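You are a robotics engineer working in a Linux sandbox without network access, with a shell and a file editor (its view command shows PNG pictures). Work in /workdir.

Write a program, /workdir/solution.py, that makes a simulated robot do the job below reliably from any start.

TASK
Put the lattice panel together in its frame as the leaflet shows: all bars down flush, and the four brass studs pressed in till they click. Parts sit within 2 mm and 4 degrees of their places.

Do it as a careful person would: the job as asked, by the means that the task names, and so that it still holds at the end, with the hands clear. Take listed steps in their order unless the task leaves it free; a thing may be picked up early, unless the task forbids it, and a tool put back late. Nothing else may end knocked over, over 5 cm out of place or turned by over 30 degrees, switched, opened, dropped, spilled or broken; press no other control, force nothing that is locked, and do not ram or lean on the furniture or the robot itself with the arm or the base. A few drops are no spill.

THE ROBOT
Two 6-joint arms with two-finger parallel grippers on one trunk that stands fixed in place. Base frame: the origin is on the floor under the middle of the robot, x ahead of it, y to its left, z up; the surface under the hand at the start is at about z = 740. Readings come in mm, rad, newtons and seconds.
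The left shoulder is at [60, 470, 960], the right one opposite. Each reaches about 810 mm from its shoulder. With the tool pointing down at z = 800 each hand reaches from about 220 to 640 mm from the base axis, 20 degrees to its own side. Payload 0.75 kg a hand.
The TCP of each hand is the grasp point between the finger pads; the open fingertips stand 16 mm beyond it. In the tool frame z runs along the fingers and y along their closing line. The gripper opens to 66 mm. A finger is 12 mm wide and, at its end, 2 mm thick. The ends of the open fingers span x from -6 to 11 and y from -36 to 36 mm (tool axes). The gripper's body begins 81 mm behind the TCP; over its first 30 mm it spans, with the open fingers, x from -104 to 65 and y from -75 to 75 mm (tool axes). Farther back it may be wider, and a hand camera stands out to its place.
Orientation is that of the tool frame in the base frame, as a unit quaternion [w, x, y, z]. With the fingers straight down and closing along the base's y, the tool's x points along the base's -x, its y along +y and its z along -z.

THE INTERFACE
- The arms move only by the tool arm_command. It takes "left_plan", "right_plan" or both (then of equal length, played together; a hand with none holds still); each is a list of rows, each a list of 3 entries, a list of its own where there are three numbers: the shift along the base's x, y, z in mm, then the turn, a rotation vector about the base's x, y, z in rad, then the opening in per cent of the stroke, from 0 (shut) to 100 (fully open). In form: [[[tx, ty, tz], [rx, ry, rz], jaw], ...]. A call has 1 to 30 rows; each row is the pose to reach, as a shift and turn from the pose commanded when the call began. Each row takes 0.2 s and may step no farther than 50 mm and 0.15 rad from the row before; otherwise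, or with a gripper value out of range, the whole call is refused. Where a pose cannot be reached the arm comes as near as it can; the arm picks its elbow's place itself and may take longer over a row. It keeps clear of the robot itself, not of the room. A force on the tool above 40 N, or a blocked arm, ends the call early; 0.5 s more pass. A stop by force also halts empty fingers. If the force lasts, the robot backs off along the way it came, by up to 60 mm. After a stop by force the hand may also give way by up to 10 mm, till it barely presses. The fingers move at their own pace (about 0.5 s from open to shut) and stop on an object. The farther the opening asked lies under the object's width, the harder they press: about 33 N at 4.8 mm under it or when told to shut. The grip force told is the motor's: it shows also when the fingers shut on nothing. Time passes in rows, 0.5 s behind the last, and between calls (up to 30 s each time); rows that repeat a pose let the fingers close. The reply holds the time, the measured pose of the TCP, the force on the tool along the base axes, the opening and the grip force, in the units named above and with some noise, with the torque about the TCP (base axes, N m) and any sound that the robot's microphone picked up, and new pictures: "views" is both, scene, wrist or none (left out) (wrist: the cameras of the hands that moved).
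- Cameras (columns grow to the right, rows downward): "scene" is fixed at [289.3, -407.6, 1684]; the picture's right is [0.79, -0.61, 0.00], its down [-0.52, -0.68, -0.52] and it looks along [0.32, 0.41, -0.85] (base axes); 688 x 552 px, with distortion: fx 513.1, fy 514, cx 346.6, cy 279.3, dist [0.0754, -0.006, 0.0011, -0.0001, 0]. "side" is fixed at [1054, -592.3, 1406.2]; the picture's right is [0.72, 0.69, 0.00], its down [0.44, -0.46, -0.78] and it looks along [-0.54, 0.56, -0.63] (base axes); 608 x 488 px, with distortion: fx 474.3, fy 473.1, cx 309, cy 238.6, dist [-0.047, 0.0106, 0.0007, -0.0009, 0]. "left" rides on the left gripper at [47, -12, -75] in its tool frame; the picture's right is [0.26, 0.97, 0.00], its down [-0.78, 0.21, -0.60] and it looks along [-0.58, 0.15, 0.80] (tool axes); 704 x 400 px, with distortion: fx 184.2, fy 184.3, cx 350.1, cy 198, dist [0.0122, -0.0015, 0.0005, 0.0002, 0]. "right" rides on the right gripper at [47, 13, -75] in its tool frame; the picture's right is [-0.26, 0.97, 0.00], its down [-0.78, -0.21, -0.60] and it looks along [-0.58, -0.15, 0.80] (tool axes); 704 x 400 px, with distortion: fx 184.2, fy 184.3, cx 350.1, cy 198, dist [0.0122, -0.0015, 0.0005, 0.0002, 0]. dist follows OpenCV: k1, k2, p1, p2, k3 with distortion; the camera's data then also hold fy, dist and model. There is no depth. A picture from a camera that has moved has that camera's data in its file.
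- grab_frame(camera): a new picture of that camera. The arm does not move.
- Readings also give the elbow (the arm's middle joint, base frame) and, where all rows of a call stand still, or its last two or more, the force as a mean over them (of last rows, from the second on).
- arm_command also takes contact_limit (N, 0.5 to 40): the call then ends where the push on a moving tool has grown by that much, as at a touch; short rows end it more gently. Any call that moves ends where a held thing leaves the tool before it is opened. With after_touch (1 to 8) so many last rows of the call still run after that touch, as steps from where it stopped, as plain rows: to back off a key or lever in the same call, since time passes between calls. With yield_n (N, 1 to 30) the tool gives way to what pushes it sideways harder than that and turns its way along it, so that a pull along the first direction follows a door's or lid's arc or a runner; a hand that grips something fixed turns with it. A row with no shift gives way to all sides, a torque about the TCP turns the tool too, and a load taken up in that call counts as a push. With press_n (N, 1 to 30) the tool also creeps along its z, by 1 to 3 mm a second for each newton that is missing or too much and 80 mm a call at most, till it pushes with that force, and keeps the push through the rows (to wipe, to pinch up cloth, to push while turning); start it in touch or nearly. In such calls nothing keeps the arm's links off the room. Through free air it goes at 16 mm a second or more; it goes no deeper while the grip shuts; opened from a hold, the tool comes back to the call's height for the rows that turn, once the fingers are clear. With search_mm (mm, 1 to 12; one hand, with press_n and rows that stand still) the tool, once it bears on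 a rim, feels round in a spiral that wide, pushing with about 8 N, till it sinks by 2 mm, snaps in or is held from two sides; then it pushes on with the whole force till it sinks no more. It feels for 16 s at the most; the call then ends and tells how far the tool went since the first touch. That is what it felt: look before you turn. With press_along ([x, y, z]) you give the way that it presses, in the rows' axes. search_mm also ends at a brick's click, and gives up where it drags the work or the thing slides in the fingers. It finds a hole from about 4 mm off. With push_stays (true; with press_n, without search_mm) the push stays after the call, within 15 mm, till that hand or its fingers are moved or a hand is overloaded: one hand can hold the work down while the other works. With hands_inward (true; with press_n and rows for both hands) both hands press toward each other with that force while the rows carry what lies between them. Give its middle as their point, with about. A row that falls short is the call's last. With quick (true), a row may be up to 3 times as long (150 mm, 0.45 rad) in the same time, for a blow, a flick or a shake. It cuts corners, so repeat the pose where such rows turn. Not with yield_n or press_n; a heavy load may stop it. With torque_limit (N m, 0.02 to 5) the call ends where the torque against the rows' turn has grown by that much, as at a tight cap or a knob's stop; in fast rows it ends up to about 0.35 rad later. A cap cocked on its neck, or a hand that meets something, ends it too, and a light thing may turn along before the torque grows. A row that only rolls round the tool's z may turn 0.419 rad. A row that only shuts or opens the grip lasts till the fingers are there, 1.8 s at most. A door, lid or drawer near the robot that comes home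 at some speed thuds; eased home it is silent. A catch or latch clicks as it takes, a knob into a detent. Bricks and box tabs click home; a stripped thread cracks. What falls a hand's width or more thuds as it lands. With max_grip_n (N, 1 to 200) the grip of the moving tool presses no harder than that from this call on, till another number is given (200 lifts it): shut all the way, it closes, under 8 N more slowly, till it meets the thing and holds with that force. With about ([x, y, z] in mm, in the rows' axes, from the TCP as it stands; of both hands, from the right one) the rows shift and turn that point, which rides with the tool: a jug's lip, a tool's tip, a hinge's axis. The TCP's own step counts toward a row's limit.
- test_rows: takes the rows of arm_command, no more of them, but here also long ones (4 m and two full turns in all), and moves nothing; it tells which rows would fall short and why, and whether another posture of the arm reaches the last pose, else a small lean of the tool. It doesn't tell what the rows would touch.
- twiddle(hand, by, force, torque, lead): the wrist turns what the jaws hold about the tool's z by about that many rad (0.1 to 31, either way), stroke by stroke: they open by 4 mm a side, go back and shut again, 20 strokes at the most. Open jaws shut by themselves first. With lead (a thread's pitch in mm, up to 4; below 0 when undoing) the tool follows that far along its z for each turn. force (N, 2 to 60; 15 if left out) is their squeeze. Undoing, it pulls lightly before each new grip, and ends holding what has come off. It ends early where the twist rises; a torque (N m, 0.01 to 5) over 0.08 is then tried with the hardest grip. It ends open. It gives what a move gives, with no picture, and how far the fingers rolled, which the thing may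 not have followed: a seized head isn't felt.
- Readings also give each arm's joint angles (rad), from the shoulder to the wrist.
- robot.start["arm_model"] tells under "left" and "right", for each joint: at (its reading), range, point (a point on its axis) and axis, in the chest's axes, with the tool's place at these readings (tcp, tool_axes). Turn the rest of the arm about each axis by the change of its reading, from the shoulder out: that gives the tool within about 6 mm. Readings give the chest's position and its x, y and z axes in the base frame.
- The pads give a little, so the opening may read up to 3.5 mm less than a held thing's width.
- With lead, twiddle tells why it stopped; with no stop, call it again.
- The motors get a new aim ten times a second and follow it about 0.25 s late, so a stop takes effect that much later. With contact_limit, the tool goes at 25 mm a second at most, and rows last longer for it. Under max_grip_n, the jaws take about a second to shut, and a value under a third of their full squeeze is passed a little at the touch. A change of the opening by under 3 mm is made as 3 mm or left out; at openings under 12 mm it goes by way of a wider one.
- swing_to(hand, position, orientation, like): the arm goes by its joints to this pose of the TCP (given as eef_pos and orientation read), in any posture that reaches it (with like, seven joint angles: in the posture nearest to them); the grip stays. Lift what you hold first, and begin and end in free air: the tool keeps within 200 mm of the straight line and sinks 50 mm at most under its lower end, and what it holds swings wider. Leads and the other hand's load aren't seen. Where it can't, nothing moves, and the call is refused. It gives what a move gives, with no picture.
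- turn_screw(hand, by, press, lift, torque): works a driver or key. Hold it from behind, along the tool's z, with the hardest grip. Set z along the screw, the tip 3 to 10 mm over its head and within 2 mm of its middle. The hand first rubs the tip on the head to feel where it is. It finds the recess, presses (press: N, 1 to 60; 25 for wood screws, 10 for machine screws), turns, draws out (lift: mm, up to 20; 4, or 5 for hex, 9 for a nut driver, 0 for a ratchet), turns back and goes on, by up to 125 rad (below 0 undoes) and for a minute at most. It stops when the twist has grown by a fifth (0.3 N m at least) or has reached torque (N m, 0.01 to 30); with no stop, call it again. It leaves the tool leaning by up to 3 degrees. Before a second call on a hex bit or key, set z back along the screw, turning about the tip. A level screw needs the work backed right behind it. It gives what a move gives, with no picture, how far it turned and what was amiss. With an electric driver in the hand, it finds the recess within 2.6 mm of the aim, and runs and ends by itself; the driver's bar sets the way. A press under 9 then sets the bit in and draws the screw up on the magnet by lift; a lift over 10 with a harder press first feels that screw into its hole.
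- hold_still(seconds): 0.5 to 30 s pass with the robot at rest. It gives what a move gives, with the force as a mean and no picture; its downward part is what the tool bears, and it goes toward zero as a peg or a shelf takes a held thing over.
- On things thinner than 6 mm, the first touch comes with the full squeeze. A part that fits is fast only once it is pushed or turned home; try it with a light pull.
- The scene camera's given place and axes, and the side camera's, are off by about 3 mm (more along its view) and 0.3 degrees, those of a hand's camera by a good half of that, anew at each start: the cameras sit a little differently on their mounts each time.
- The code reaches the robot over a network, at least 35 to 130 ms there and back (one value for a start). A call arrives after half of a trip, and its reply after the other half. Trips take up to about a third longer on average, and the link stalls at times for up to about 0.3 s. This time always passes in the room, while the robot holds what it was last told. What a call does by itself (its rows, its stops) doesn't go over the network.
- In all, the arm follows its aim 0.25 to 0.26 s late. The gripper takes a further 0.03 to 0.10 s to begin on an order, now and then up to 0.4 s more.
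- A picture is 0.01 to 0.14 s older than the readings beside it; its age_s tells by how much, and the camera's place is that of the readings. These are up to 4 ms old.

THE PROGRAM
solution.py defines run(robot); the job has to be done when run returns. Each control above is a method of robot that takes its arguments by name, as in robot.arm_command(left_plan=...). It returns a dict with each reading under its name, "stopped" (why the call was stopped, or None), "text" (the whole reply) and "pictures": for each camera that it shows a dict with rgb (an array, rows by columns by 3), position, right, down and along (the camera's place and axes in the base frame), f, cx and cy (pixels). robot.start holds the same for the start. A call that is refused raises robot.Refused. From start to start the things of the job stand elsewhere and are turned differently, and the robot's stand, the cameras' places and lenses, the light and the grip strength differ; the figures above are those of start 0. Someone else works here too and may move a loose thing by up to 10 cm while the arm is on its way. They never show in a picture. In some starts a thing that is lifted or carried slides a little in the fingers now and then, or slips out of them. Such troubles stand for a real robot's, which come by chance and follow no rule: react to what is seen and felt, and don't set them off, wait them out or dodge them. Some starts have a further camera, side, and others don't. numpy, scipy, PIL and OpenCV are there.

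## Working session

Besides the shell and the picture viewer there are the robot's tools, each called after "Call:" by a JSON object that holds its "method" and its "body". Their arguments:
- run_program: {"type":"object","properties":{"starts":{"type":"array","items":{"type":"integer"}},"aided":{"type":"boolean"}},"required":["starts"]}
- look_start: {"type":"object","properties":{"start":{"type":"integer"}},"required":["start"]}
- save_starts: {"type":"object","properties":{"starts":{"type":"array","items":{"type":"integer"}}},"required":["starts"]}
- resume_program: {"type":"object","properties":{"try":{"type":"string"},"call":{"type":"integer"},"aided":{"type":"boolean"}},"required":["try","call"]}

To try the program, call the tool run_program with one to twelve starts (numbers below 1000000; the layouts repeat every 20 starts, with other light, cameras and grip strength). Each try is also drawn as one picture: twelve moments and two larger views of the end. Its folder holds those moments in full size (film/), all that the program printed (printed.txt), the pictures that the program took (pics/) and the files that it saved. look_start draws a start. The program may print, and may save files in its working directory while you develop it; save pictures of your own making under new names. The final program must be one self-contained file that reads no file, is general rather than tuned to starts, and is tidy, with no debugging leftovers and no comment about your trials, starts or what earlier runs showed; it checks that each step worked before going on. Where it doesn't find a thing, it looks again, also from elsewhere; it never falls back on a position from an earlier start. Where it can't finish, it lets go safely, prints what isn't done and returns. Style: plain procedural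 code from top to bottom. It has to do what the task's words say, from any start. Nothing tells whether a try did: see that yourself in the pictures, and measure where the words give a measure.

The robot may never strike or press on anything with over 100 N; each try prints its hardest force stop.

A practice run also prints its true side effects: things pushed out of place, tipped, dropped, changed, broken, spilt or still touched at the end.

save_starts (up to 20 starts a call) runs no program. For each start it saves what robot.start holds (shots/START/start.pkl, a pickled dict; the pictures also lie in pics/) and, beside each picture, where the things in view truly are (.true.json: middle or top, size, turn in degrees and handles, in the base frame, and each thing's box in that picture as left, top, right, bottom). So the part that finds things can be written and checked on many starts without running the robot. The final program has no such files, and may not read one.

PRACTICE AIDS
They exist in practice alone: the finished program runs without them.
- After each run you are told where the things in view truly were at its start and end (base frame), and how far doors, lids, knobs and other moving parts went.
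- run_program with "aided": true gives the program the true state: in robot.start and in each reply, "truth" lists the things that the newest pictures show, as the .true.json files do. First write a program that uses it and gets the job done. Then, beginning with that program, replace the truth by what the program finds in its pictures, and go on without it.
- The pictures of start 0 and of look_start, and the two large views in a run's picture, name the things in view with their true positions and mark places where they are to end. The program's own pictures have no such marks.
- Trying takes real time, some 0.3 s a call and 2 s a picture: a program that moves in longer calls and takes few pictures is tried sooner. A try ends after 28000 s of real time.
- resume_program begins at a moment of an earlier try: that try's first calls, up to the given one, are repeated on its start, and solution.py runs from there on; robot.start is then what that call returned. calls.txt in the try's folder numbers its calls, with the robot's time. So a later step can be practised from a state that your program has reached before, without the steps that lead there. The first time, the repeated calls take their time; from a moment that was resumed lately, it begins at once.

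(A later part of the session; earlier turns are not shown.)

```bash
cd /workdir && cat src/60_bars.py src/70_studs.py src/80_main.py
```

```text
# ---------------------------------------------------------------- taking and setting down

def comes_free(arm):
    """Draw the hand up a little. Tells whether it came; if what it holds is stuck, it goes back and pulls no more."""
    start = tool_pose(arm)
    stuck = move(arm, raised(start, 23), speed=12) and tool_pose(arm)[2, 3] < start[2, 3] + 8
    if stuck:
        move(arm, start, speed=12, force=TOUCH)
    return not stuck


def lift(arm):
    """Raise the hand to the carrying height. Tells whether it came free."""
    free = comes_free(arm)
    if free:
        move(arm, raised(tool_pose(arm), HOVER - 23), speed=20)
    return free


def holding(arm, part):
    """Whether the fingers stand as far apart as the part is wide."""
    return abs(arm["gap"] - part["hold"]["width"] + 0.9) < 2.5


def forget(things, part):
    things[:] = without(things, part)


def let_go(arm, part, pose):
    """Open the hand a little and draw it up; out of the notches of a bar that was turned, it first draws back."""
    grip(arm, part["hold"]["width"] + 7)
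    if not upright(pose):
        move(arm, tool_pose(arm) @ pose_of(-15 * UP), speed=4, force=TOUCH)
    part.update(state="loose", pose=pose)
    lift(arm)


def sight(arm, things, part):
    """Look at the part from over it. Tells whether it is found; if not, it is forgotten."""
    believed, camera = part["pose"], look(arm, things)
    if part["kind"] != "stud":
        found = make_sure(camera, things, part) and align(camera, things, part)
    elif upright(believed):
        found = make_sure(camera, things, part)
    else:
        found = stud_near(camera, without(things, part), believed[:3, 3], [part["pose"]])
        part.update(found or {})
    if not found:
        forget(things, part)
    return bool(found)


def hover(arm, things, part, hold):
    """Bring the hand over the part, and again if that lies elsewhere than believed. Tells whether the hand is ready."""
    others = without(things, part)
    for _ in range(3):
        believed = part["pose"]
        over = raised(believed @ hold["take"], HOVER)
        if not (travel(arm, things, over, hold["opening"]) and sight(arm, things, part)):
            return False
        change = difference(part["pose"], believed)
        if length(change[:3]) < 7 and length(change[3:]) < 0.3:
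            return True
        if strain(arm, part["pose"] @ hold["take"], others, hold["opening"]) > 6:
            return False
    return False


def take(arm, things, part, hold):
    """Pick the part up. Tells whether it is now in the hand."""
    if not hover(arm, things, part, hold):
        return False
    place, goal = part["pose"], part["pose"] @ hold["take"]
    above = raised(goal @ pose_of(-8 * UP), 16)
    move(arm, above, speed=25)
    lined_up = settle(arm, above, place, (3, 1.2, 3))
    if lined_up and move(arm, goal, speed=15) and settle(arm, goal, place, (1.2, 1.0, 1.2)):
        grip(arm, 0)
        part.update(hold=hold, grip=inverse(tool_pose(arm)) @ goal @ inverse(hold["pose"]))
        if holding(arm, part):
            part["state"] = "held"
        else:
            grip(arm, hold["opening"])
    if not lift(arm) and part["state"] == "held":
        let_go(arm, part, place)
    return part["state"] == "held" and holding(arm, part)


def squared(pose, hold):
    """A thing's pose in the tool's axes, once the pads have centred it and turned it flat to themselves."""
    across, pads = pose[:3, :3] @ hold["across"], apply(pose, hold["pads"]) * [1, 0, 1]
    spin = np.cross(across, [0, np.sign(across[1]), 0])
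    axes = turn(spin * np.arcsin(length(spin)) / (length(spin) + 1e-12)) @ pose[:3, :3]
    return pose_of(pads - axes @ hold["pads"], axes)


def check_grip(arm, things, part):
    """See how the held part sits in the fingers: it may have slid, and turned between the pads, a stud more freely."""
    camera, others = look(arm, things), without(things, part)
    tool, is_stud = tool_pose(arm), part["kind"] == "stud"
    believed = tool @ squared(part["grip"], part["hold"])
    pads, play = apply(believed, part["hold"]["pads"]), 0.05 if is_stud else 0.035
    aside = np.cross(pads - camera["pose"][:3, 3], tool[:3, 1])
    spread = carried(believed[:3, 3] - pads) @ spread_in(tool[:3, :3], (1.0, 0.3, 1.0, 0.003, 0.6 * play, 0.003))
    best = (0.5 if is_stud else 0.3, believed)
    for slide, angle in product((-3, 0, 3), play * np.arange(-6, 7)):
        guess = pose_of(slide * aside / length(aside)) @ turned_about(believed, pads, tool[:3, 1] * angle)
        found = refit(camera, things, part, [guess], spread, (2, 2, 2) if is_stud else (4, 3, 2))
        slid = length(apply(found["pose"], part["hold"]["pads"]) - pads)
        turned = length(difference(found["pose"], believed)[3:]) / play
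        score = brass_cover(camera, others, found) + 0.1 * found["match"] if is_stud else support(found)
        score -= 0.002 * slid ** 2 + 0.0013 * turned ** 2
        best = (score, found["pose"]) if score > best[0] else best
    part.update(pose=best[1], grip=inverse(tool) @ best[1])


def carry(arm, things, part, place):
    """Bring the held part over the place and see how it sits in the fingers. Tells whether it is there, still held."""
    in_hand = inverse(part["grip"])
    if not (travel(arm, things, raised(place, HOVER) @ in_hand) and holding(arm, part)):
        return False
    move(arm, raised(place, 38) @ in_hand, speed=16)
    check_grip(arm, things, part)
    return holding(arm, part)


def put_down(arm, things, part, place):
    """Set the held part on the table. One that is not upright may tip on, and has to be found again."""
    in_hand = inverse(part["grip"])
    move(arm, raised(place, 12) @ in_hand, speed=20)
    settle(arm, raised(place, 12) @ in_hand, place, (4, 4, 3), HALF_LENGTH[part["kind"]])
    if not (move(arm, raised(place, -1) @ in_hand, speed=6, force=TOUCH) and holding(arm, part)):
        return False
    let_go(arm, part, place)
    if not upright(place):
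        forget(things, part)
    return True


# ---------------------------------------------------------------- the bars

# Heights in a dip: of the leading end at first and once it is in, and of the trailing end meanwhile.
DIPS = {"long": (19, 2, 25), "short": (25, 6, 42)}


def end_offsets(bar, slot):
    """How far aside of its seat and how high over it the two ends of a bar are."""
    return apply(inverse(slot) @ bar["pose"], np.array([-X, X]) * HALF_LENGTH[bar["kind"]])[:, 1:].T


def rocked(arm, tool, pivot, angle):
    """The tool turned by the wrist alone, so that a point in its axes stays where it is."""
    wrist, pivot = apply(tool, [-UP * arm["forearm"], pivot])
    return turned_about(tool, wrist, (pivot - wrist) * angle / length(pivot - wrist))


def dip(arm, bar, slot, sway):
    """Wiggle one end of the bar into its pocket, slide it against the pocket's back and wiggle the other end in.

    A long bar goes in with the end far from the fingers first; a short one with the near end, so that
    the crossings guide the rest of it one after the other.
    """
    half, far = HALF_LENGTH[bar["kind"]], 1 if bar["hold"]["pads"][0] + 20 * bar["hold"]["pose"][0, 0] < 0 else -1
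    end, (first, low, high) = far if bar["kind"] == "long" else -far, DIPS[bar["kind"]]
    leading, trailing = apply(bar["grip"], np.array([X, -X]) * end * half)
    stairs = list(zip(np.linspace(16, 7, 8), sway * np.array([0, 1, -1, 1, -1, 1, -1, 0])))
    push = 2.5 * end * slot[:3, 0]

    def goal(heights, shift):
        return slanted(slot, half, heights[::-end], end * shift) @ inverse(bar["grip"])

    move(arm, goal((first, high + 3), -4), speed=12)
    settle(arm, goal((first, high + 3), -4), slot, (1.5, 1.2, 2.5), half)
    way = [rocked(arm, goal((height, high), -4), trailing, angle) for height, angle in stairs]
    move(arm, *way, goal((low, high), -4), speed=2.4, force=TOUCH)
    move(arm, goal((low, high), 0), speed=2, force=push)
    shift = np.clip(end * (inverse(slot) @ tool_pose(arm) @ bar["grip"])[0, 3], -2, 2)
    way = [rocked(arm, goal((low + 1, height), shift), leading, angle) for height, angle in stairs]
    move(arm, *way, goal((1, 2), shift), speed=2.4, force=push)
    move(arm, goal((0, 0), shift), speed=2, force=TOUCH)


def seat_bar(arm, things, bar, slot):
    """Lower the held bar into its slot. Tells whether both ends have entered; if not, the bar is lifted clear again."""
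    for sway in (0.018, -0.024, 0.028):
        dip(arm, bar, slot, sway)
        check_grip(arm, things, bar)
        asides, heights = end_offsets(bar, slot)
        entered = np.all((heights < 8) | (heights < HEIGHT / 2 - 0.7) & (np.abs(asides) < CHAMFER))
        if holding(arm, bar) and entered or not comes_free(arm):
            return True
        if not holding(arm, bar) or length(difference(bar["grip"], inverse(bar["hold"]["pose"]))[3:]) > 0.1:
            break
    return False


def inspect(arms, things, bar, slot):
    """Look from the side at a bar in or on its slot: the heights of its ends; None if no hand sees it there."""
    spread = spread_in(slot[:3, :3], (0.5, 0.3, 2, 0, 0.015, 0.002))
    for arm in sorted(arms, key=lambda arm: length(difference(tool_pose(arm), slot)[:3])):
        heading = -np.sign(arm["points"][1][1]) * np.radians(50)
        view = hand_pose(slot[:3, 3] + turn(UP * heading) @ [-80, 0, 105], heading, np.radians(35))
        if make_way(arms, things, arm) and travel(arm, things, view):
            found = refit(look(arm, things), things, bar, ways_in(slot, bar["kind"]), spread)
            if found["match"] > 0.62:
                bar["pose"] = found["pose"]
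                return end_offsets(bar, slot)[1]
    return None


# ---------------------------------------------------------------- the studs

# Where the pin is aimed, try after try: ahead of the hole and to its left. A pin that misses slides ahead.
PIN_AIMS = ((-0.7, 0), (-0.7, 0), (-2.0, 0), (-0.7, 1.2), (-0.7, -1.2), (0.7, 0), (-3.2, 0), (2.0, 0))


def righted(arm, things, stud, hole):
    """The axes of the tool that hold the stud as upright over the hole as the arm can; None if it leans too much."""
    planned, others = hole @ stud["hold"]["pose"], without(things, stud)
    spin = difference(hole @ inverse(stud["grip"]), planned)[3:]
    for share in (1, 0.75, 0.5, 0.25, 0):
        tool = turned_about(planned, apply(hole, stud["hold"]["pads"]), share * spin)
        reachable = strain(arm, raised(tool, RELEASE), others, stud["hold"]["width"] + 7) < np.inf
        if reachable and (1 - share) * length(spin) < 0.2:
            return tool[:3, :3]
    return None


def seat_stud(arm, things, stud, hole):
    """Lower the held stud till its pin is in the hole. Tells whether it went in; if not, it is lifted clear again."""
    for ahead, left in PIN_AIMS:
        axes = righted(arm, things, stud, hole)
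        if axes is None:
            break
        tip, pads = apply(stud["grip"], [-UP * PIN_LENGTH, stud["hold"]["pads"]]) @ axes.T
        forward_way = np.cross(axes[:, 1], UP)
        aim = pose_of(hole[:3, 3] + ahead * forward_way + left * axes[:, 1] - tip, axes)
        move(arm, raised(aim, 4), speed=12)
        settle(arm, raised(aim, 4), raised(hole, 4), (0.7, 0.7, 2))
        move(arm, raised(aim, -7), speed=4, force=TOUCH)
        if (tool_pose(arm) @ stud["grip"])[2, 3] - hole[2, 3] < PIN_LENGTH - 3.5:
            move(arm, pose_of(apply(hole, stud["hold"]["pads"] + UP * RELEASE) - pads, axes), speed=4, force=TOUCH)
            if holding(arm, stud) and (tool_pose(arm) @ stud["grip"])[2, 3] - hole[2, 3] < 8:
                return True
        move(arm, raised(aim, 16), speed=8)
        if not holding(arm, stud):
            break
        check_grip(arm, things, stud)
    return False


# ---------------------------------------------------------------- pressing home

def pressing_pose(arm, things, spot):
    """The best pose in which the shut fingertips touch the spot from above: (cost, pose)."""
    ray, best = spot - arm["points"][1], (np.inf, None)
    for lean in np.radians(range(10, 47, 4)):
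        pose = hand_pose(spot, np.arctan2(ray[1], ray[0]), lean) @ pose_of(-7 * X)
        cost = strain(arm, raised(pose, 6), things, 0) + (lean / 0.3) ** 2
        best = (cost, pose) if cost < best[0] else best
    return best


def reach_over(arms, things, spots, opening=0):
    """Bring the fingertips over the first spot that a hand reaches with ease: that arm, and its pose to touch it."""
    choices = []
    for (rank, spot), arm in product(enumerate(spots), arms):
        cost, goal = pressing_pose(arm, things, spot)
        if goal is not None:
            choices.append((cost + 5 * rank, arm, goal))
    for _, arm, goal in sorted(choices, key=lambda choice: choice[0]):
        if make_way(arms, things, arm) and travel(arm, things, raised(goal, 40), opening):
            return arm, goal
    return None, None


def press(arm, goal, forces, rub=0.0):
    """Touch down at the goal and push harder step by step, with the tips kept on the spot. Tells whether it clicked.

    With rub, the tips first go lightly so far to and fro: that frees the end of a bar that is caught on a chamfer.
    """
    clicks, spot, touching = arm["clicks"], apply(goal, UP * TIP), raised(goal, -1)
    if not move(arm, raised(goal, 4), speed=15):
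        return False
    settle(arm, raised(goal, 4), pose_of(spot), (1, 1, 2))
    move(arm, touching, speed=3, force=TOUCH)
    if rub:
        stroke = rub * np.cross(goal[:3, 1], UP)
        move(arm, *[pose_of(way * stroke) @ touching for way in (1, -1, 1, -1, 0)], speed=4, force=-4 * UP)
    joints, back = arm["joints"], np.zeros(3)
    for force in forces:
        push = effort(arm, joints, back - UP * force)
        played = send(arm, [joints - sag(arm, joints) + push + 0.7 * push.clip(-FRICTION, FRICTION)] * 3)
        slip = (apply(tool_pose(arm), UP * TIP) - spot) * [1, 1, 0]
        if arm["clicks"] > clicks or not played or length(slip) > 6:
            break
        back -= 0.8 * slip
    send(arm, [joints - sag(arm, joints)] * 2)
    lift(arm)
    return arm["clicks"] > clicks


def finish_bar(arms, things, bar, slot):
    """See that a bar in its slot is flush, and press its higher end down if it is not. Tells whether it is."""
    for presses in range(4):
        heights = inspect(arms, things, bar, slot)
        if heights is None:
            forget(things, bar)
            seek(arms, things, bar)
            return False
        if heights.max() < (3 if presses else 1.8):
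            return True
        if presses == 3 or heights.max() > HEIGHT / 2 + 3:
            return False
        way = np.sign(heights[1] - heights[0]) * PITCH * X
        teeth_in = np.arange(HALF_LENGTH[bar["kind"]] // PITCH, -1, -1)
        arm, goal = reach_over(arms, things, apply(bar["pose"], np.outer(teeth_in, way) + UP * HEIGHT / 2))
        if arm:
            look(arm, things)
            press(arm, goal, (5, 10, 15), rub=8)


def finish_stud(arms, things, stud, hole):
    """Press a stud that stands in its hole till it clicks. Tells whether it is home."""
    for presses in range(3):
        arm, goal = reach_over(arms, things, [apply(hole, UP * (PROUD + HEAD_HEIGHT))])
        if arm is None:
            return False
        guesses = [raised(hole, height) for height in (0, PROUD, 8)]
        found = refit(look(arm, things), things, stud, guesses, spread_in(np.eye(3), (0.3, 0.3, 2, 0, 0, 0)))
        if found["match"] < 0.45:
            forget(things, stud)
            return False
        height = found["pose"][2, 3] - hole[2, 3]
        if presses and height < 0.45 * PROUD or press(arm, raised(goal, max(height - PROUD, 0)), range(8, 41, 4)):
            return True
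    return False


# ---------------------------------------------------------------- the job

def steps_of(things):
    """The slots to fill, in order: (kind, slot).

    A second round over the short bars sees that they are all still flush. The studs go first to the holes
    that are far from them.
    """
    longs, shorts, holes = (slots_of(things[0]["pose"], kind) for kind in ("long", "short", "stud"))
    for stud in of_kind(things, "stud")[-1:]:
        holes.sort(key=lambda hole: -length(hole[:3, 3] - stud["pose"][:3, 3] * [0, 1, 1]))
    rounds = (("long", longs), ("short", shorts), ("short", shorts[::-1]), ("stud", holes))
    return [(kind, slot) for kind, slots in rounds for slot in slots]


def lower_into(arm, things, part, place, last):
    """Set the held part down at the place and let go. Tells whether it got there."""
    if not carry(arm, things, part, place):
        return False
    if part["kind"] == "stud" and upright(place):
        seated, rest = seat_stud(arm, things, part, place), raised(place, PROUD)
    elif last:
        seated, rest = seat_bar(arm, things, part, place), place
    else:
        return put_down(arm, things, part, place)
    if seated:
        let_go(arm, part, rest)
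    return seated


def set_aside(arm, things, part, origin):
    """Free the hand of a part that could not be placed: at a relay or where it came from, else laid on the table."""
    kind, others = part["kind"], without(things, part)

    def cost(place):
        return strain(arm, raised(place, RELEASE) @ inverse(part["grip"]), others, part["hold"]["width"] + 7)

    for spots in (relay_places(things, part) + [origin], table_places(things, part, min(TUMBLES[kind]))):
        places = [min((way for _, way in turned_ways(kind, spot)), key=cost) for spot in spots]
        for place in sorted(places, key=cost)[:2]:
            if cost(place) < np.inf and holding(arm, part) and lower_into(arm, things, part, place, False):
                return
    if holding(arm, part):
        points, drop = apply(tool_pose(arm) @ part["grip"], outline_points(kind)), 0
        while points[:, 2].min() - drop >= TABLE_Z and clearance(points - UP * drop, others) >= 1:
            drop += 1
        move(arm, raised(tool_pose(arm), -drop), speed=8, force=TOUCH)
    let_go(arm, part, tool_pose(arm) @ part["grip"])
    forget(things, part)


def in_the_way(things, part):
    """Whether a part is a bar that lies on the frame, against it or on others."""
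    return perched(part) or part["kind"] != "stud" and clearance(axis_points(part), things[:1]) < HEIGHT


def bring(arms, things, kind, slot):
    """Take a loose part one carry nearer to the slot; one that is in the way goes first. A lost bar is sought."""
    parts = [part for part in of_kind(things, kind) if part["state"] == "loose"]
    parts = [part for part in parts if in_the_way(things, part)] or parts
    plans = [plan_carry(arms, things, part, slot) + (part,) for part in parts]
    _, arm, hold, place, last, part = min(plans + [(1e3, None, None, None, None, None)], key=lambda plan: plan[0])
    if arm is None:
        look_round(arms, things)
    elif make_way(arms, things, arm):
        origin = part["pose"]
        if not (take(arm, things, part, hold) and lower_into(arm, things, part, place, last)):
            hold["cost"] += 1.5
            if part["state"] == "held":
                set_aside(arm, things, part, origin)
                survey(arms, things)
            elif in_the_way(things, part):
                forget(things, part)
        if kind != "stud" and not any(thing is part for thing in things):
            seek(arms, things, part)


def finish(arms, things, kind, slot):
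    """If a part lies in the slot, see that it is home there. Tells whether it is."""
    for part in of_kind(things, kind):
        offset = inverse(slot) @ part["pose"]
        if length(offset[:2, 3]) < 5 and offset[2, 2] > 0.95 and (kind == "stud" or abs(offset[0, 0]) > 0.99):
            part["state"] = "loose"
            if (finish_stud if kind == "stud" else finish_bar)(arms, things, part, slot):
                part.update(state="home", pose=slot)
            return part["state"] == "home"
    return False


def fill(arms, things, kind, slot):
    """Bring a part of this kind home in the slot, carry by carry. Tells whether that was done."""
    for _ in range(14):
        if finish(arms, things, kind, slot):
            return True
        survey(arms, things)
        bring(arms, things, kind, slot)
    return finish(arms, things, kind, slot)


def run(robot):
    """Find the parts, fill the slots one after the other and fold the arms away."""
    arms, things = [arm_of(robot, hand) for hand in HANDS], []
    for arm in arms:
        take_control(arm)
    survey(arms, things)
    look_round(arms, things)
    done = bool(things) and all(fill(arms, things, kind, slot) for kind, slot in steps_of(things))
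    make_way(arms, things)
    if done:
        print("Done: all bars are flush and the four studs have clicked.")
    else:
        home = [thing["kind"] for thing in things if thing["state"] == "home"]
        left = [COUNTS[kind] - home.count(kind) for kind in ("long", "short", "stud")]
        print("Not done: {} long bars, {} short bars and {} studs are not home.".format(*left))
```

```bash
cd /workdir && cat t50.py; cat exp22.py; cat mk.sh; cat devtail.py | head -150; python3 t50.py 052; ls runs/052_start188 runs/052_start190; ls runs/052_start188/pics | wc -l
```

```text
import sys,glob,cv2,numpy as np,json
rows=[]
for d in sorted(glob.glob('/workdir/runs/%s_*'%sys.argv[1])):
    calls=[l.split() for l in open(d+'/calls.txt')]
    P=sorted((x for x in glob.glob(d+'/pics/*.png') if not x.split('/')[-1].startswith('000')),key=lambda x:int(x.split('/')[-1].split('_')[0]))
    grabs=[i for i,c in enumerate(calls) if c[-1]=='grab_frame']
    assert len(P)==len(grabs),(len(P),len(grabs))
    for i,c in enumerate(calls):
        if c[-1]=='swing_to' and i>1:
            bef=[p for p,g in zip(P,grabs) if g<i and 'scene' in p][-1:]
            aft=([p for p,g in zip(P,grabs) if g>i and "scene" in p] or bef)[:1]
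            print(d[-3:],c,[p.split('/')[-1] for p in bef+aft])
            ims=[cv2.resize(cv2.imread(p)[90:520,130:560],None,fx=1.1,fy=1.1) for p in bef+aft]
            for im,t in zip(ims,('before','after')): cv2.putText(im,'%s call %s %s'%(d[-3:],c[0],t),(4,18),0,.6,(0,255,255),2)
            rows.append(np.hstack(ims))
while len(rows)%2: rows.append(rows[0]*0)
cv2.imwrite('v.png',np.vstack([np.hstack(rows[i:i+2]) for i in range(0,len(rows),2)]))
RESUME=None
def wrap(name,pre=None,post=None):
    f=globals()[name]
    def g(*a,**k):
        if pre: pre(*a,**k)
        r=f(*a,**k)
        if post: post(r,*a,**k)
        return r
    globals()[name]=g
G={}
def angles(T):
    h=np.arctan2(-T[0,1],T[1,1]);z=turn(-UP*h)@T[:3,2];return 'head %.0f lean %.0f roll %.0f'%tuple(np.degrees([h,np.arcsin(z[0]),np.arcsin(T[2,1])]))
def save_state(arms,things,*a):
    n=arms[0]['robot'].n
    A=[{k:v for k,v in a.items() if k not in('robot','reply')} for a in arms]
    _pickle.dump((A,plain(things),n),open('state_%03d.pkl'%n,'wb'))
def pre_take(arm,things,part,hold):
    tr('TAKE call',arm['robot'].n,'t %.0f'%arm['robot'].t,part['kind'],part['pose'][:3,3],arm['hand'],'k=%d L=%.0f w=%.0f'%(round(hold['pads'][0]/42),np.degrees(np.arccos(-hold['pose'][2,2].clip(-1,1))),hold['width']),angles(part['pose']@hold['take']),'strain %.1f'%strain(arm,part['pose']@hold['take'],[t for t in things if t is not part],hold['opening']));FOCUS.update(part=part,place=part['pose'])
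wrap('take',pre_take,lambda r,arm,things,part,hold:tr('  took',r,arm['gap']))
def pre_lower(arm,things,part,place,last):
    tr('  TO',place[:2,3],'roll %.0f'%np.degrees(np.arccos(place[2,2].clip(-1,1))),angles(place@part['hold']['pose']),last,'strain %.1f'%strain(arm,raised(place,RELEASE)@inverse(part['grip']),[t for t in things if t is not part],part['hold']['width']+7));FOCUS.update(part=part,place=place)
wrap('lower_into',pre_lower,lambda r,arm,*a:tr('  lowered',r,'call',arm['robot'].n) if r else tr('  LOWER FAILED call',arm['robot'].n,arm['gap']))
def names(things): return ' '.join('%s(%.0f,%.0f,%.0f%s)'%(t['kind'][:2],*t['pose'][:2,3],np.degrees(yaw_of(t['pose'])),'' if t['pose'][2,2]>.9999 and (t['pose'][2,3]<753 or t['kind'] in('stud','holder')) else ' Z%.0f PITCH %.0f ROLL %.0f m%.2f'%(t['pose'][2,3],np.degrees(np.arcsin(t['pose'][2,0])),np.degrees(np.arctan2(t['pose'][2,1],t['pose'][2,2])),t.get('match',0))) for t in things)
def pre_survey(arms,things): G['arms']=arms;FOCUS.clear();save_state(arms,things);G['before']=list(things);G['n']=arms[0]['robot'].n
def post_survey(r,arms,things):
    new=[t for t in things if not any(t is u for u in G['before'])];old=[t for t in G['before'] if not any(t is u for u in things)];miss=[missing(things,k) for k in COUNTS]
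    tr('SURVEY call' if new or old or any(miss) else '  survey',G['n'],'-',arms[0]['robot'].n,'missing',miss,'gone',names(old),'new',names(new))
wrap('survey',pre_survey,post_survey)
wrap('look_round',lambda arms,things:tr('LOOK ROUND',arms[0]['robot'].n),lambda r,arms,things:tr('  missing',[missing(things,k) for k in COUNTS]))
def post_stud(s,camera,things,spot,*a):
    tr('FOUND STUD',s['pose'][:3,3],'tilt %.0f yaw %.0f m %.2f/%d'%(np.degrees(np.arccos(s['pose'][2,2].clip(-1,1))),np.degrees(yaw_of(s['pose'])),s['match'],s['seen'])) if s else tr('NO STUD at',spot)
wrap('stud_near',None,post_stud)
wrap('seek',lambda arms,things,bar:(tr('SEEK call',arms[0]['robot'].n,names([bar])),FOCUS.clear()),lambda r,arms,things,bar:tr('  SEEK left missing',missing(things,bar['kind'])))
wrap('bar_near',None,lambda r,*a:tr('  SEEK FOUND',r and names([r]),r and 'z %.1f m%.2f/%d'%(r['pose'][2,3],r['match'],r['seen'])))
_align=align
def align(camera,things,bar):
    p=bar['pose'];r=_align(camera,things,bar);e=cross_edges(camera,things,bar,bar['pose']);d=(inverse(p)@bar['pose'])[0,3]
    tr('  ALIGN' if abs(d)>.1 or not r else '  align',r,'shift %.0f cross %.0f/%d'%(d,*e));return r
wrap('comes_free',None,lambda r,arm:None if r else tr('  STUCK'))
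wrap('set_aside',lambda *a:tr('SET ASIDE'))
def pre_finish(arms,things,part,slot): save_state(arms,things);FOCUS.update(part=part,place=slot);tr('  finish call',arms[0]['robot'].n,slot[:2,3])
for f in ('finish_bar','finish_stud'): wrap(f,pre_finish,lambda r,*a:tr('  home' if r else '  NOT HOME'))
wrap('inspect',None,lambda r,*a:tr('  heights',r))
wrap('press',lambda arm,goal,f,**k:tr('  PRESS',arm['hand'],apply(goal,UP*TIP)))
wrap('forget',lambda things,part:tr('  FORGET',names([part])))
wrap('travel',None,lambda r,*a,**k:None if r else tr('  TRAVEL FAILED'))
wrap('dip',lambda arm,bar,slot,sway:tr('  DIP AGAIN',sway) if abs(sway)>.02 else None)
GAPS=[]
wrap('take_reading',None,lambda r,arm,reply:GAPS.append((getattr(arm['robot'],'n',0),arm['hand'],arm['gap'],reply.get('t'))))
_run=run
def run(robot):
    robot=Rec(robot)
    try:
        if not RESUME: return _run(robot)
        arms,things,robot.n=_pickle.load(open('/workdir/runs/%s/state_%03d.pkl'%RESUME,'rb'));G['arms']=arms
        for a in arms: a['robot']=robot;a.setdefault('clicks',0)
        for kind,slot in steps_of(things):
            if not any(t['state']=='home' and length(t['pose'][:3,3]-slot[:3,3])<5 for t in things) and not fill(arms,things,kind,slot): tr('GAVE UP');break
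        make_way(arms,things)
    finally: save_all();_pickle.dump(GAPS,open('gaps.pkl','wb'));tr('END call',robot.n,'t %.0f'%robot.t,'cpu %.0f'%_time.process_time())
#!/bin/sh
cat /workdir/src/[0-8]*.py /workdir/devtail.py /workdir/$1 > /workdir/solution.py && python3 -m pyflakes /workdir/solution.py 2>/dev/null | head; python3 -c "import ast;ast.parse(open('/workdir/solution.py').read())"
import pickle as _pickle, time as _time
np.set_printoptions(linewidth=220,suppress=True,precision=1)
def tr(*a):
    with open('trace.txt','a') as f: print(*a,file=f)
class Rec:
    def __init__(s,robot): s.r=robot;s.start=robot.start;s.Refused=robot.Refused;s.n=0;s.t=0;s.pics=0
    def __getattr__(s,n):
        def f(**k):
            r=getattr(s.r,n)(**k);s.n+=1;s.pics+=len(r.get('pictures') or {});s.t=r.get('t',s.t)
            if r.get('stopped'): tr('   STOPPED call',s.n,r['stopped'])
            new={k for k in set(r)-set(s.start)-{'text','stopped','taken','pictures','truth','left_mean force','right_mean force'} if 'allow a turn' not in k and not k.startswith('stop')}
            if new: tr('   KEYS call',s.n,{k:r[k] for k in new})
            import re
            m=re.search(r'[^\n]*(sound|click|thud)[^\n]*',r.get('text',''))
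            if m: tr('   SOUND call',s.n,m.group(0)[:200])
            return r
        return f
def truth_things(L):
    out=[]
    for t in L:
        k={'long teak bar':'long','short ash bar':'short','brass stud':'stud','lattice frame':'frame'}.get(t['name'])
        if k:
            c=list(t['centre']); 
            if k=='stud': c[2]+=0
            out.append(dict(kind=k,pose=flat_pose(*c,np.radians(t['yaw'])),tilt=t.get('tilt')))
    return out
def overlay(camera,things,sc=1,gap=3.0):
    im=np.clip(camera['image']*140,0,255)[:,:,::-1].astype(np.uint8).copy()
    im[camera['hidden'],0]=np.minimum(im[camera['hidden'],0],215)+40
    im=cv2.resize(im,None,fx=sc,fy=sc,interpolation=cv2.INTER_CUBIC)
    e=edge_points(camera,things,gap)
    if len(e['owner']):
        px=edge_pixels(camera,things,e)[0]; s,x=edge_profiles(camera,e,px,2)
        ok=((s>.3)&(np.abs(x)<1)).any(1)
        for p,o in zip(px,ok):
            cv2.circle(im,tuple((((p+.5)*sc-.5)*8).round().astype(int).tolist()),6,(0,255,0) if o else (255,0,255),-1,cv2.LINE_AA,3)
    return im
def rel(A,B):
    d=inverse(B)@A;return 'p %s r %s'%(d[:3,3].round(1),(turn_vector(d[:3,:3])*1000).round(0))
def plain(things): return [{k:v for k,v in t.items() if k!='arm'} for t in things]
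FOCUS={}
_look=look
def look(arm,things,*a,**k):
    b=tool_pose(arm);before=_pickle.dumps(dict(arm={k:v for k,v in arm.items() if k not in('robot','reply')},things=plain(things)))
    c=_look(arm,things,*a,**k);d=difference(tool_pose(arm),b);n=arm['robot'].n
    s='  look %d %s m%.2f/%d shift %.1f %.0f'%(n,arm['hand'][0],c['match'],c['seen'],length(d[:3]),length(d[3:])*1000)
    for t in things:
        if t['state']=='held': s+=' held'

    if FOCUS:
        t=FOCUS['part'];P=FOCUS['place'];h=HALF_LENGTH[t['kind']];e=apply(inverse(P)@t['pose'],[[-h,0,0],[h,0,0]])
        s+=' | m%.2f/%d x %.1f y %s z %s'%(t['match'],t['seen'],e[:,0].mean(),e[:,1],e[:,2])
    tr(s,'F',arm['force'])
    _pickle.dump(dict(pic=arm['robot'].pics-1,before=before,pose=c['pose'],things=plain(things),gap=arm['gap'],tool=tool_pose(arm),hand=arm['hand']),open('look_%03d.pkl'%n,'wb'))
    return c
_settle=settle
def settle(arm,goal,place,limits,reach=0.0,**k):
    n=arm['robot'].n;r=_settle(arm,goal,place,limits,reach,**k);ends=apply(place,[[reach,0,0],[-reach,0,0]])
    miss=(apply(tool_pose(arm)@inverse(goal),ends)-ends)@place[:3,:3]
    tr('  settle',arm['robot'].n-n,r,miss.ravel());return r
def start_things(robot):
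    th=truth_things(robot.start['truth'])
    th=[dict(kind='frame',pose=flat_pose(572,40,752,-np.pi/2))]+[t for t in th if t['kind']!='frame']
    for t in th: t['state']='fixed' if t['kind']=='frame' else 'loose'
    return th
def truth_now(robot):
    return truth_things(robot.grab_frame(camera='scene').get('truth',[])+robot.grab_frame(camera='side').get('truth',[]))
def truth_of(robot,part,cam='scene'):
    L=[t for t in truth_things(robot.grab_frame(camera=cam).get('truth',[])) if t['kind']==part['kind']]
    if not L: return None
    t=min(L,key=lambda t:length(t['pose'][:3,3]-part['pose'][:3,3]));tr('  TRUTH',t['pose'][:3,3],'yaw %.0f'%np.degrees(yaw_of(t['pose'])),'tilt',t['tilt']);return t
def desc(h):
    T=h['take'];z=T[:3,2]
    return '%s k=%d lean=%.0f head=%.0f'%('tooth' if h['across'][0] else 'side',round(h['pads'][0]/42),np.degrees(np.arccos(-h['pose'][2,2])),np.degrees(np.arctan2(-h['pose'][1,0],-h['pose'][0,0])))+(' roll=%.0f'%np.degrees(np.arcsin(T[2,1])) if abs(T[2,1])>.01 else '')
DRV=[]
_drive=drive
def drive(arm,path,*a,**k):
    before=arm['joints'].copy();r=_drive(arm,path,*a,**k)
    DRV.append(dict(h=arm['hand'],before=before,path=np.array(path),after=arm['joints'].copy(),lag=arm['lag'].copy(),ok=r,aim=arm['aim'].copy(),n=arm['robot'].n));return r
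def save_all(): _pickle.dump(DRV,open('drv.pkl','wb'))
def tool(p,yaw,lean,roll=0):
    d=np.radians
    return pose_of(p,turn([0,0,d(yaw)])@turn([d(roll),0,0])@turn([0,-d(lean),0])@np.diag([-1.,1,-1]))

_refit=refit
def refit(camera,things,thing,guesses,spread,*a,**k):
    r=_refit(camera,things,thing,guesses,spread,*a,**k)
    if 'pose' not in thing or thing.get('state')=='held': return r
    s='  refit m%.2f/%d'%(r['match'],r['seen'])
    if FOCUS:
        P=FOCUS['place'];h=HALF_LENGTH[r['kind']];e=apply(inverse(P)@r['pose'],[[-h,0,0],[h,0,0]]);s+=' x %.1f y %s z %s'%(e[:,0].mean(),e[:,1],e[:,2])
    tr(s);return r
_move=move
def move(arm,*g,**k):
    r=_move(arm,*g,**k)
    if FOCUS and FOCUS['part']['state']=='held' and 'force' in k:
        t=FOCUS['part'];P=FOCUS['place'];h=HALF_LENGTH[t['kind']];e=apply(inverse(P)@tool_pose(arm)@t['grip'],[[-h,0,0],[h,0,0]]);tr('  moved',r,'x %.1f y %s z %s'%(e[:,0].mean(),e[:,1],e[:,2]))
    elif not r: tr('  MOVE FAILED')
    return r
_send=send
def send(arm,aims,*a,**k):
    r=_send(arm,aims,*a,**k)
    if PRESS:
        d=difference(tool_pose(arm)@pose_of(UP*TIP),PRESS[0]@pose_of(UP*TIP));tr('    tip',d[:3],'rot',(d[3:]*1e3).round(0),'F',arm['force'])
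    return r
PRESS=[]
_press=press
def press(arm,goal,forces,**k):
    PRESS.append(goal);r=_press(arm,goal,forces,**k);PRESS.clear();return r

_check=check_grip
def check_grip(arm,things,part):
    g0=squared(part['grip'],part['hold']);_check(arm,things,part);g=part['grip'];H=part['hold']
    pv=lambda a,b:turn_vector(a[:3,:3]@b[:3,:3].T)[1];d=apply(g,H['pads'])-apply(g0,H['pads'])
    P=FOCUS['place'];h=HALF_LENGTH[part['kind']];e=apply(inverse(P)@part['pose'],[[-h,0,0],[h,0,0]])
    tr('  grip turn %.3f (all %.3f) slide %s x %.1f y %s z %s'%(pv(g,g0),pv(g,inverse(H['pose'])),d,e[:,0].mean(),e[:,1],e[:,2]))
188 ['151', '305.1', 's', 'swing_to'] ['171_scene.png', '186_scene.png']
188 ['271', '575.4', 's', 'swing_to'] ['259_scene.png', '315_scene.png']
190 ['421', '813.6', 's', 'swing_to'] ['454_scene.png', '468_scene.png']
192 ['71', '157.2', 's', 'swing_to'] ['062_scene.png', '109_scene.png']
192 ['73', '159.3', 's', 'swing_to'] ['062_scene.png', '109_scene.png']
196 ['148', '286.6', 's', 'swing_to'] ['164_scene.png', '181_scene.png']
runs/052_start188:
calls.txt
film
film.png
pics
printed.txt
solution.py

runs/052_start190:
calls.txt
film
film.png
pics
printed.txt
solution.py
302
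```

View /workdir/v.png

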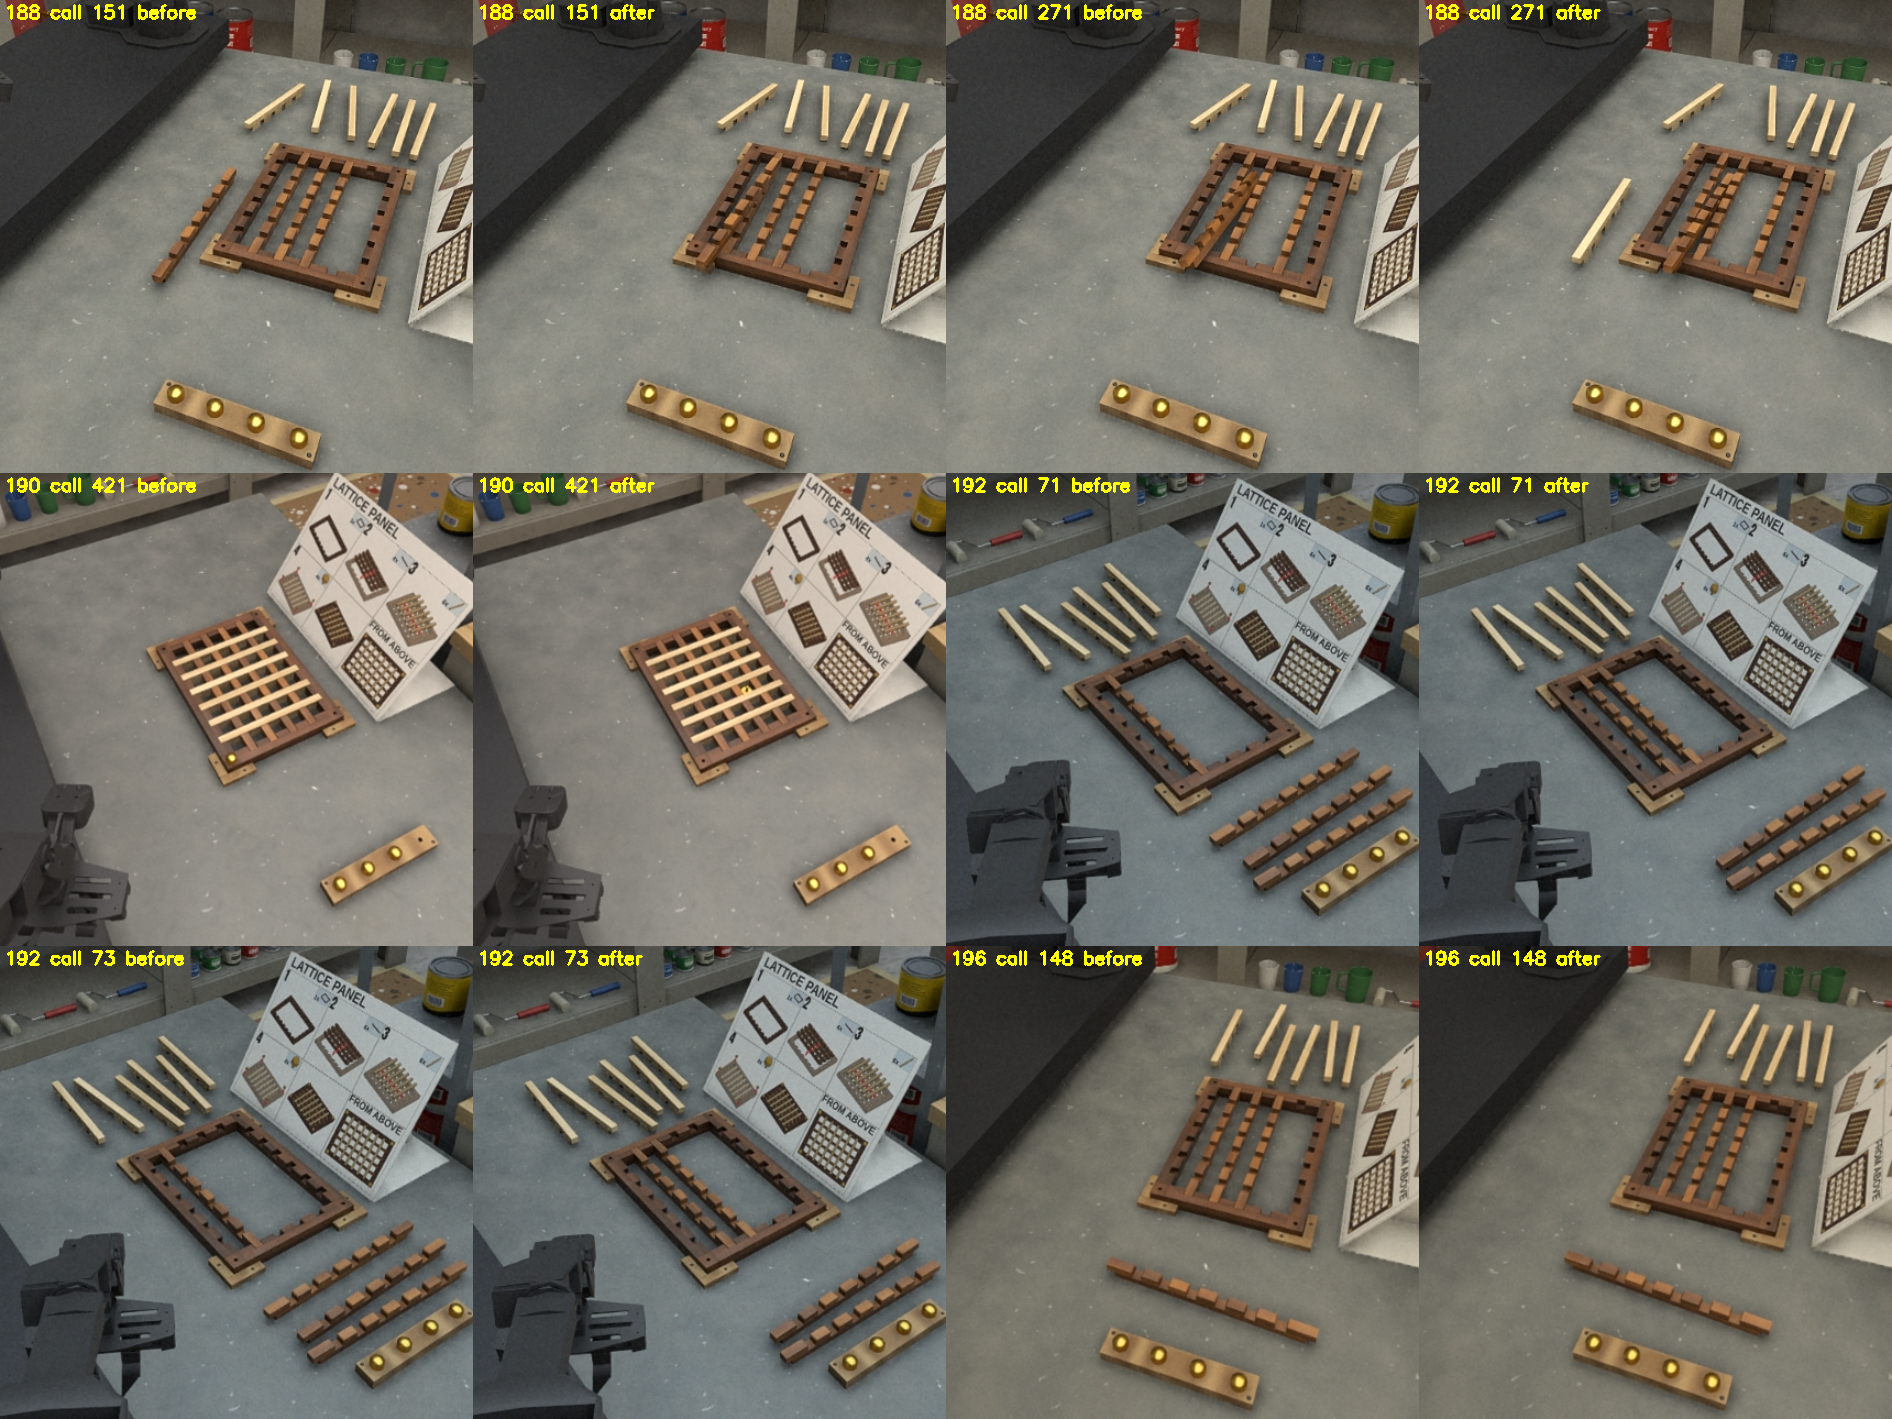

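```bash
cd /workdir && cat > t54.py <<'E'
import sys,glob,cv2,numpy as np
d=sys.argv[1];a,b=int(sys.argv[2]),int(sys.argv[3])
calls=[l.split() for l in open(d+'/calls.txt')]
P=sorted((x for x in glob.glob(d+'/pics/*.png') if not x.split('/')[-1].startswith('000')),key=lambda x:int(x.split('/')[-1].split('_')[0]))
grabs=[c for c in calls if c[-1]=='grab_frame']
ims=[]
for p,c in zip(P,grabs):
    if a<=int(c[0])<=b:
        im=cv2.imread(p)
        im=cv2.resize(im,(528,300)) if 'scene' not in p else cv2.resize(im[120:460,60:660],(528,300))
        cv2.putText(im,'call %s %ss %s'%(c[0],c[1],p.split('/')[-1]),(4,18),0,.6,(0,255,255),2);ims.append(im)
while len(ims)%3: ims.append(ims[0]*0)
cv2.imwrite(sys.argv[4] if len(sys.argv)>4 else 'v.png',np.vstack([np.hstack(ims[i:i+3]) for i in range(0,len(ims),3)]))
E
python3 t54.py runs/052_start188 140 235 v1.png; python3 t54.py runs/052_start190 395 450 v2.png; sed -n 140,235p runs/052_start188/calls.txt | awk '{printf "%s:%s:%s ",$1,$2,substr($4,1,4)}'
```

```text
140:286.0:arm_ 141:289.9:arm_ 142:290.0:grab 143:293.8:arm_ 144:293.9:grab 145:296.7:arm_ 146:298.0:arm_ 147:299.2:arm_ 148:300.6:arm_ 149:302.0:arm_ 150:304.4:arm_ 151:305.1:swin 152:306.4:arm_ 153:307.7:arm_ 154:309.2:arm_ 155:313.8:arm_ 156:313.8:grab 157:325.2:arm_ 158:325.3:grab 159:359.9:arm_ 160:359.9:grab 161:365.3:arm_ 162:365.4:grab 163:369.6:arm_ 164:371.0:arm_ 165:372.2:arm_ 166:373.5:arm_ 167:374.9:arm_ 168:376.3:arm_ 169:377.6:arm_ 170:377.7:grab 171:381.2:arm_ 172:384.6:arm_ 173:386.1:arm_ 174:391.5:arm_ 175:393.1:arm_ 176:393.2:grab 177:396.9:arm_ 178:398.2:arm_ 179:399.8:arm_ 180:403.2:arm_ 181:403.2:grab 182:408.5:arm_ 183:408.6:grab 184:412.8:arm_ 185:412.8:grab 186:415.0:arm_ 187:416.2:arm_ 188:417.6:arm_ 189:418.7:arm_ 190:419.9:arm_ 191:421.1:arm_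 192:422.2:arm_ 193:423.4:arm_ 194:424.6:arm_ 195:425.9:arm_ 196:427.3:arm_ 197:431.5:arm_ 198:432.9:arm_ 199:432.9:grab 200:435.8:arm_ 201:437.0:arm_ 202:438.1:arm_ 203:439.3:arm_ 204:440.5:arm_ 205:441.7:arm_ 206:446.6:arm_ 207:449.0:arm_ 208:453.4:arm_ 209:456.6:arm_ 210:456.6:grab 211:459.4:arm_ 212:461.0:arm_ 213:465.6:arm_ 214:466.7:arm_ 215:466.8:grab 216:469.1:arm_ 217:470.3:arm_ 218:471.7:arm_ 219:472.9:arm_ 220:474.2:arm_ 221:475.6:arm_ 222:479.4:arm_ 223:479.4:grab 224:479.6:grab 225:486.7:arm_ 226:487.5:arm_ 227:487.6:grab 228:489.8:arm_ 229:491.1:arm_ 230:492.3:arm_ 231:493.9:arm_ 232:495.2:arm_ 233:496.6:arm_ 234:501.4:arm_ 235:502.8:arm_ 
```

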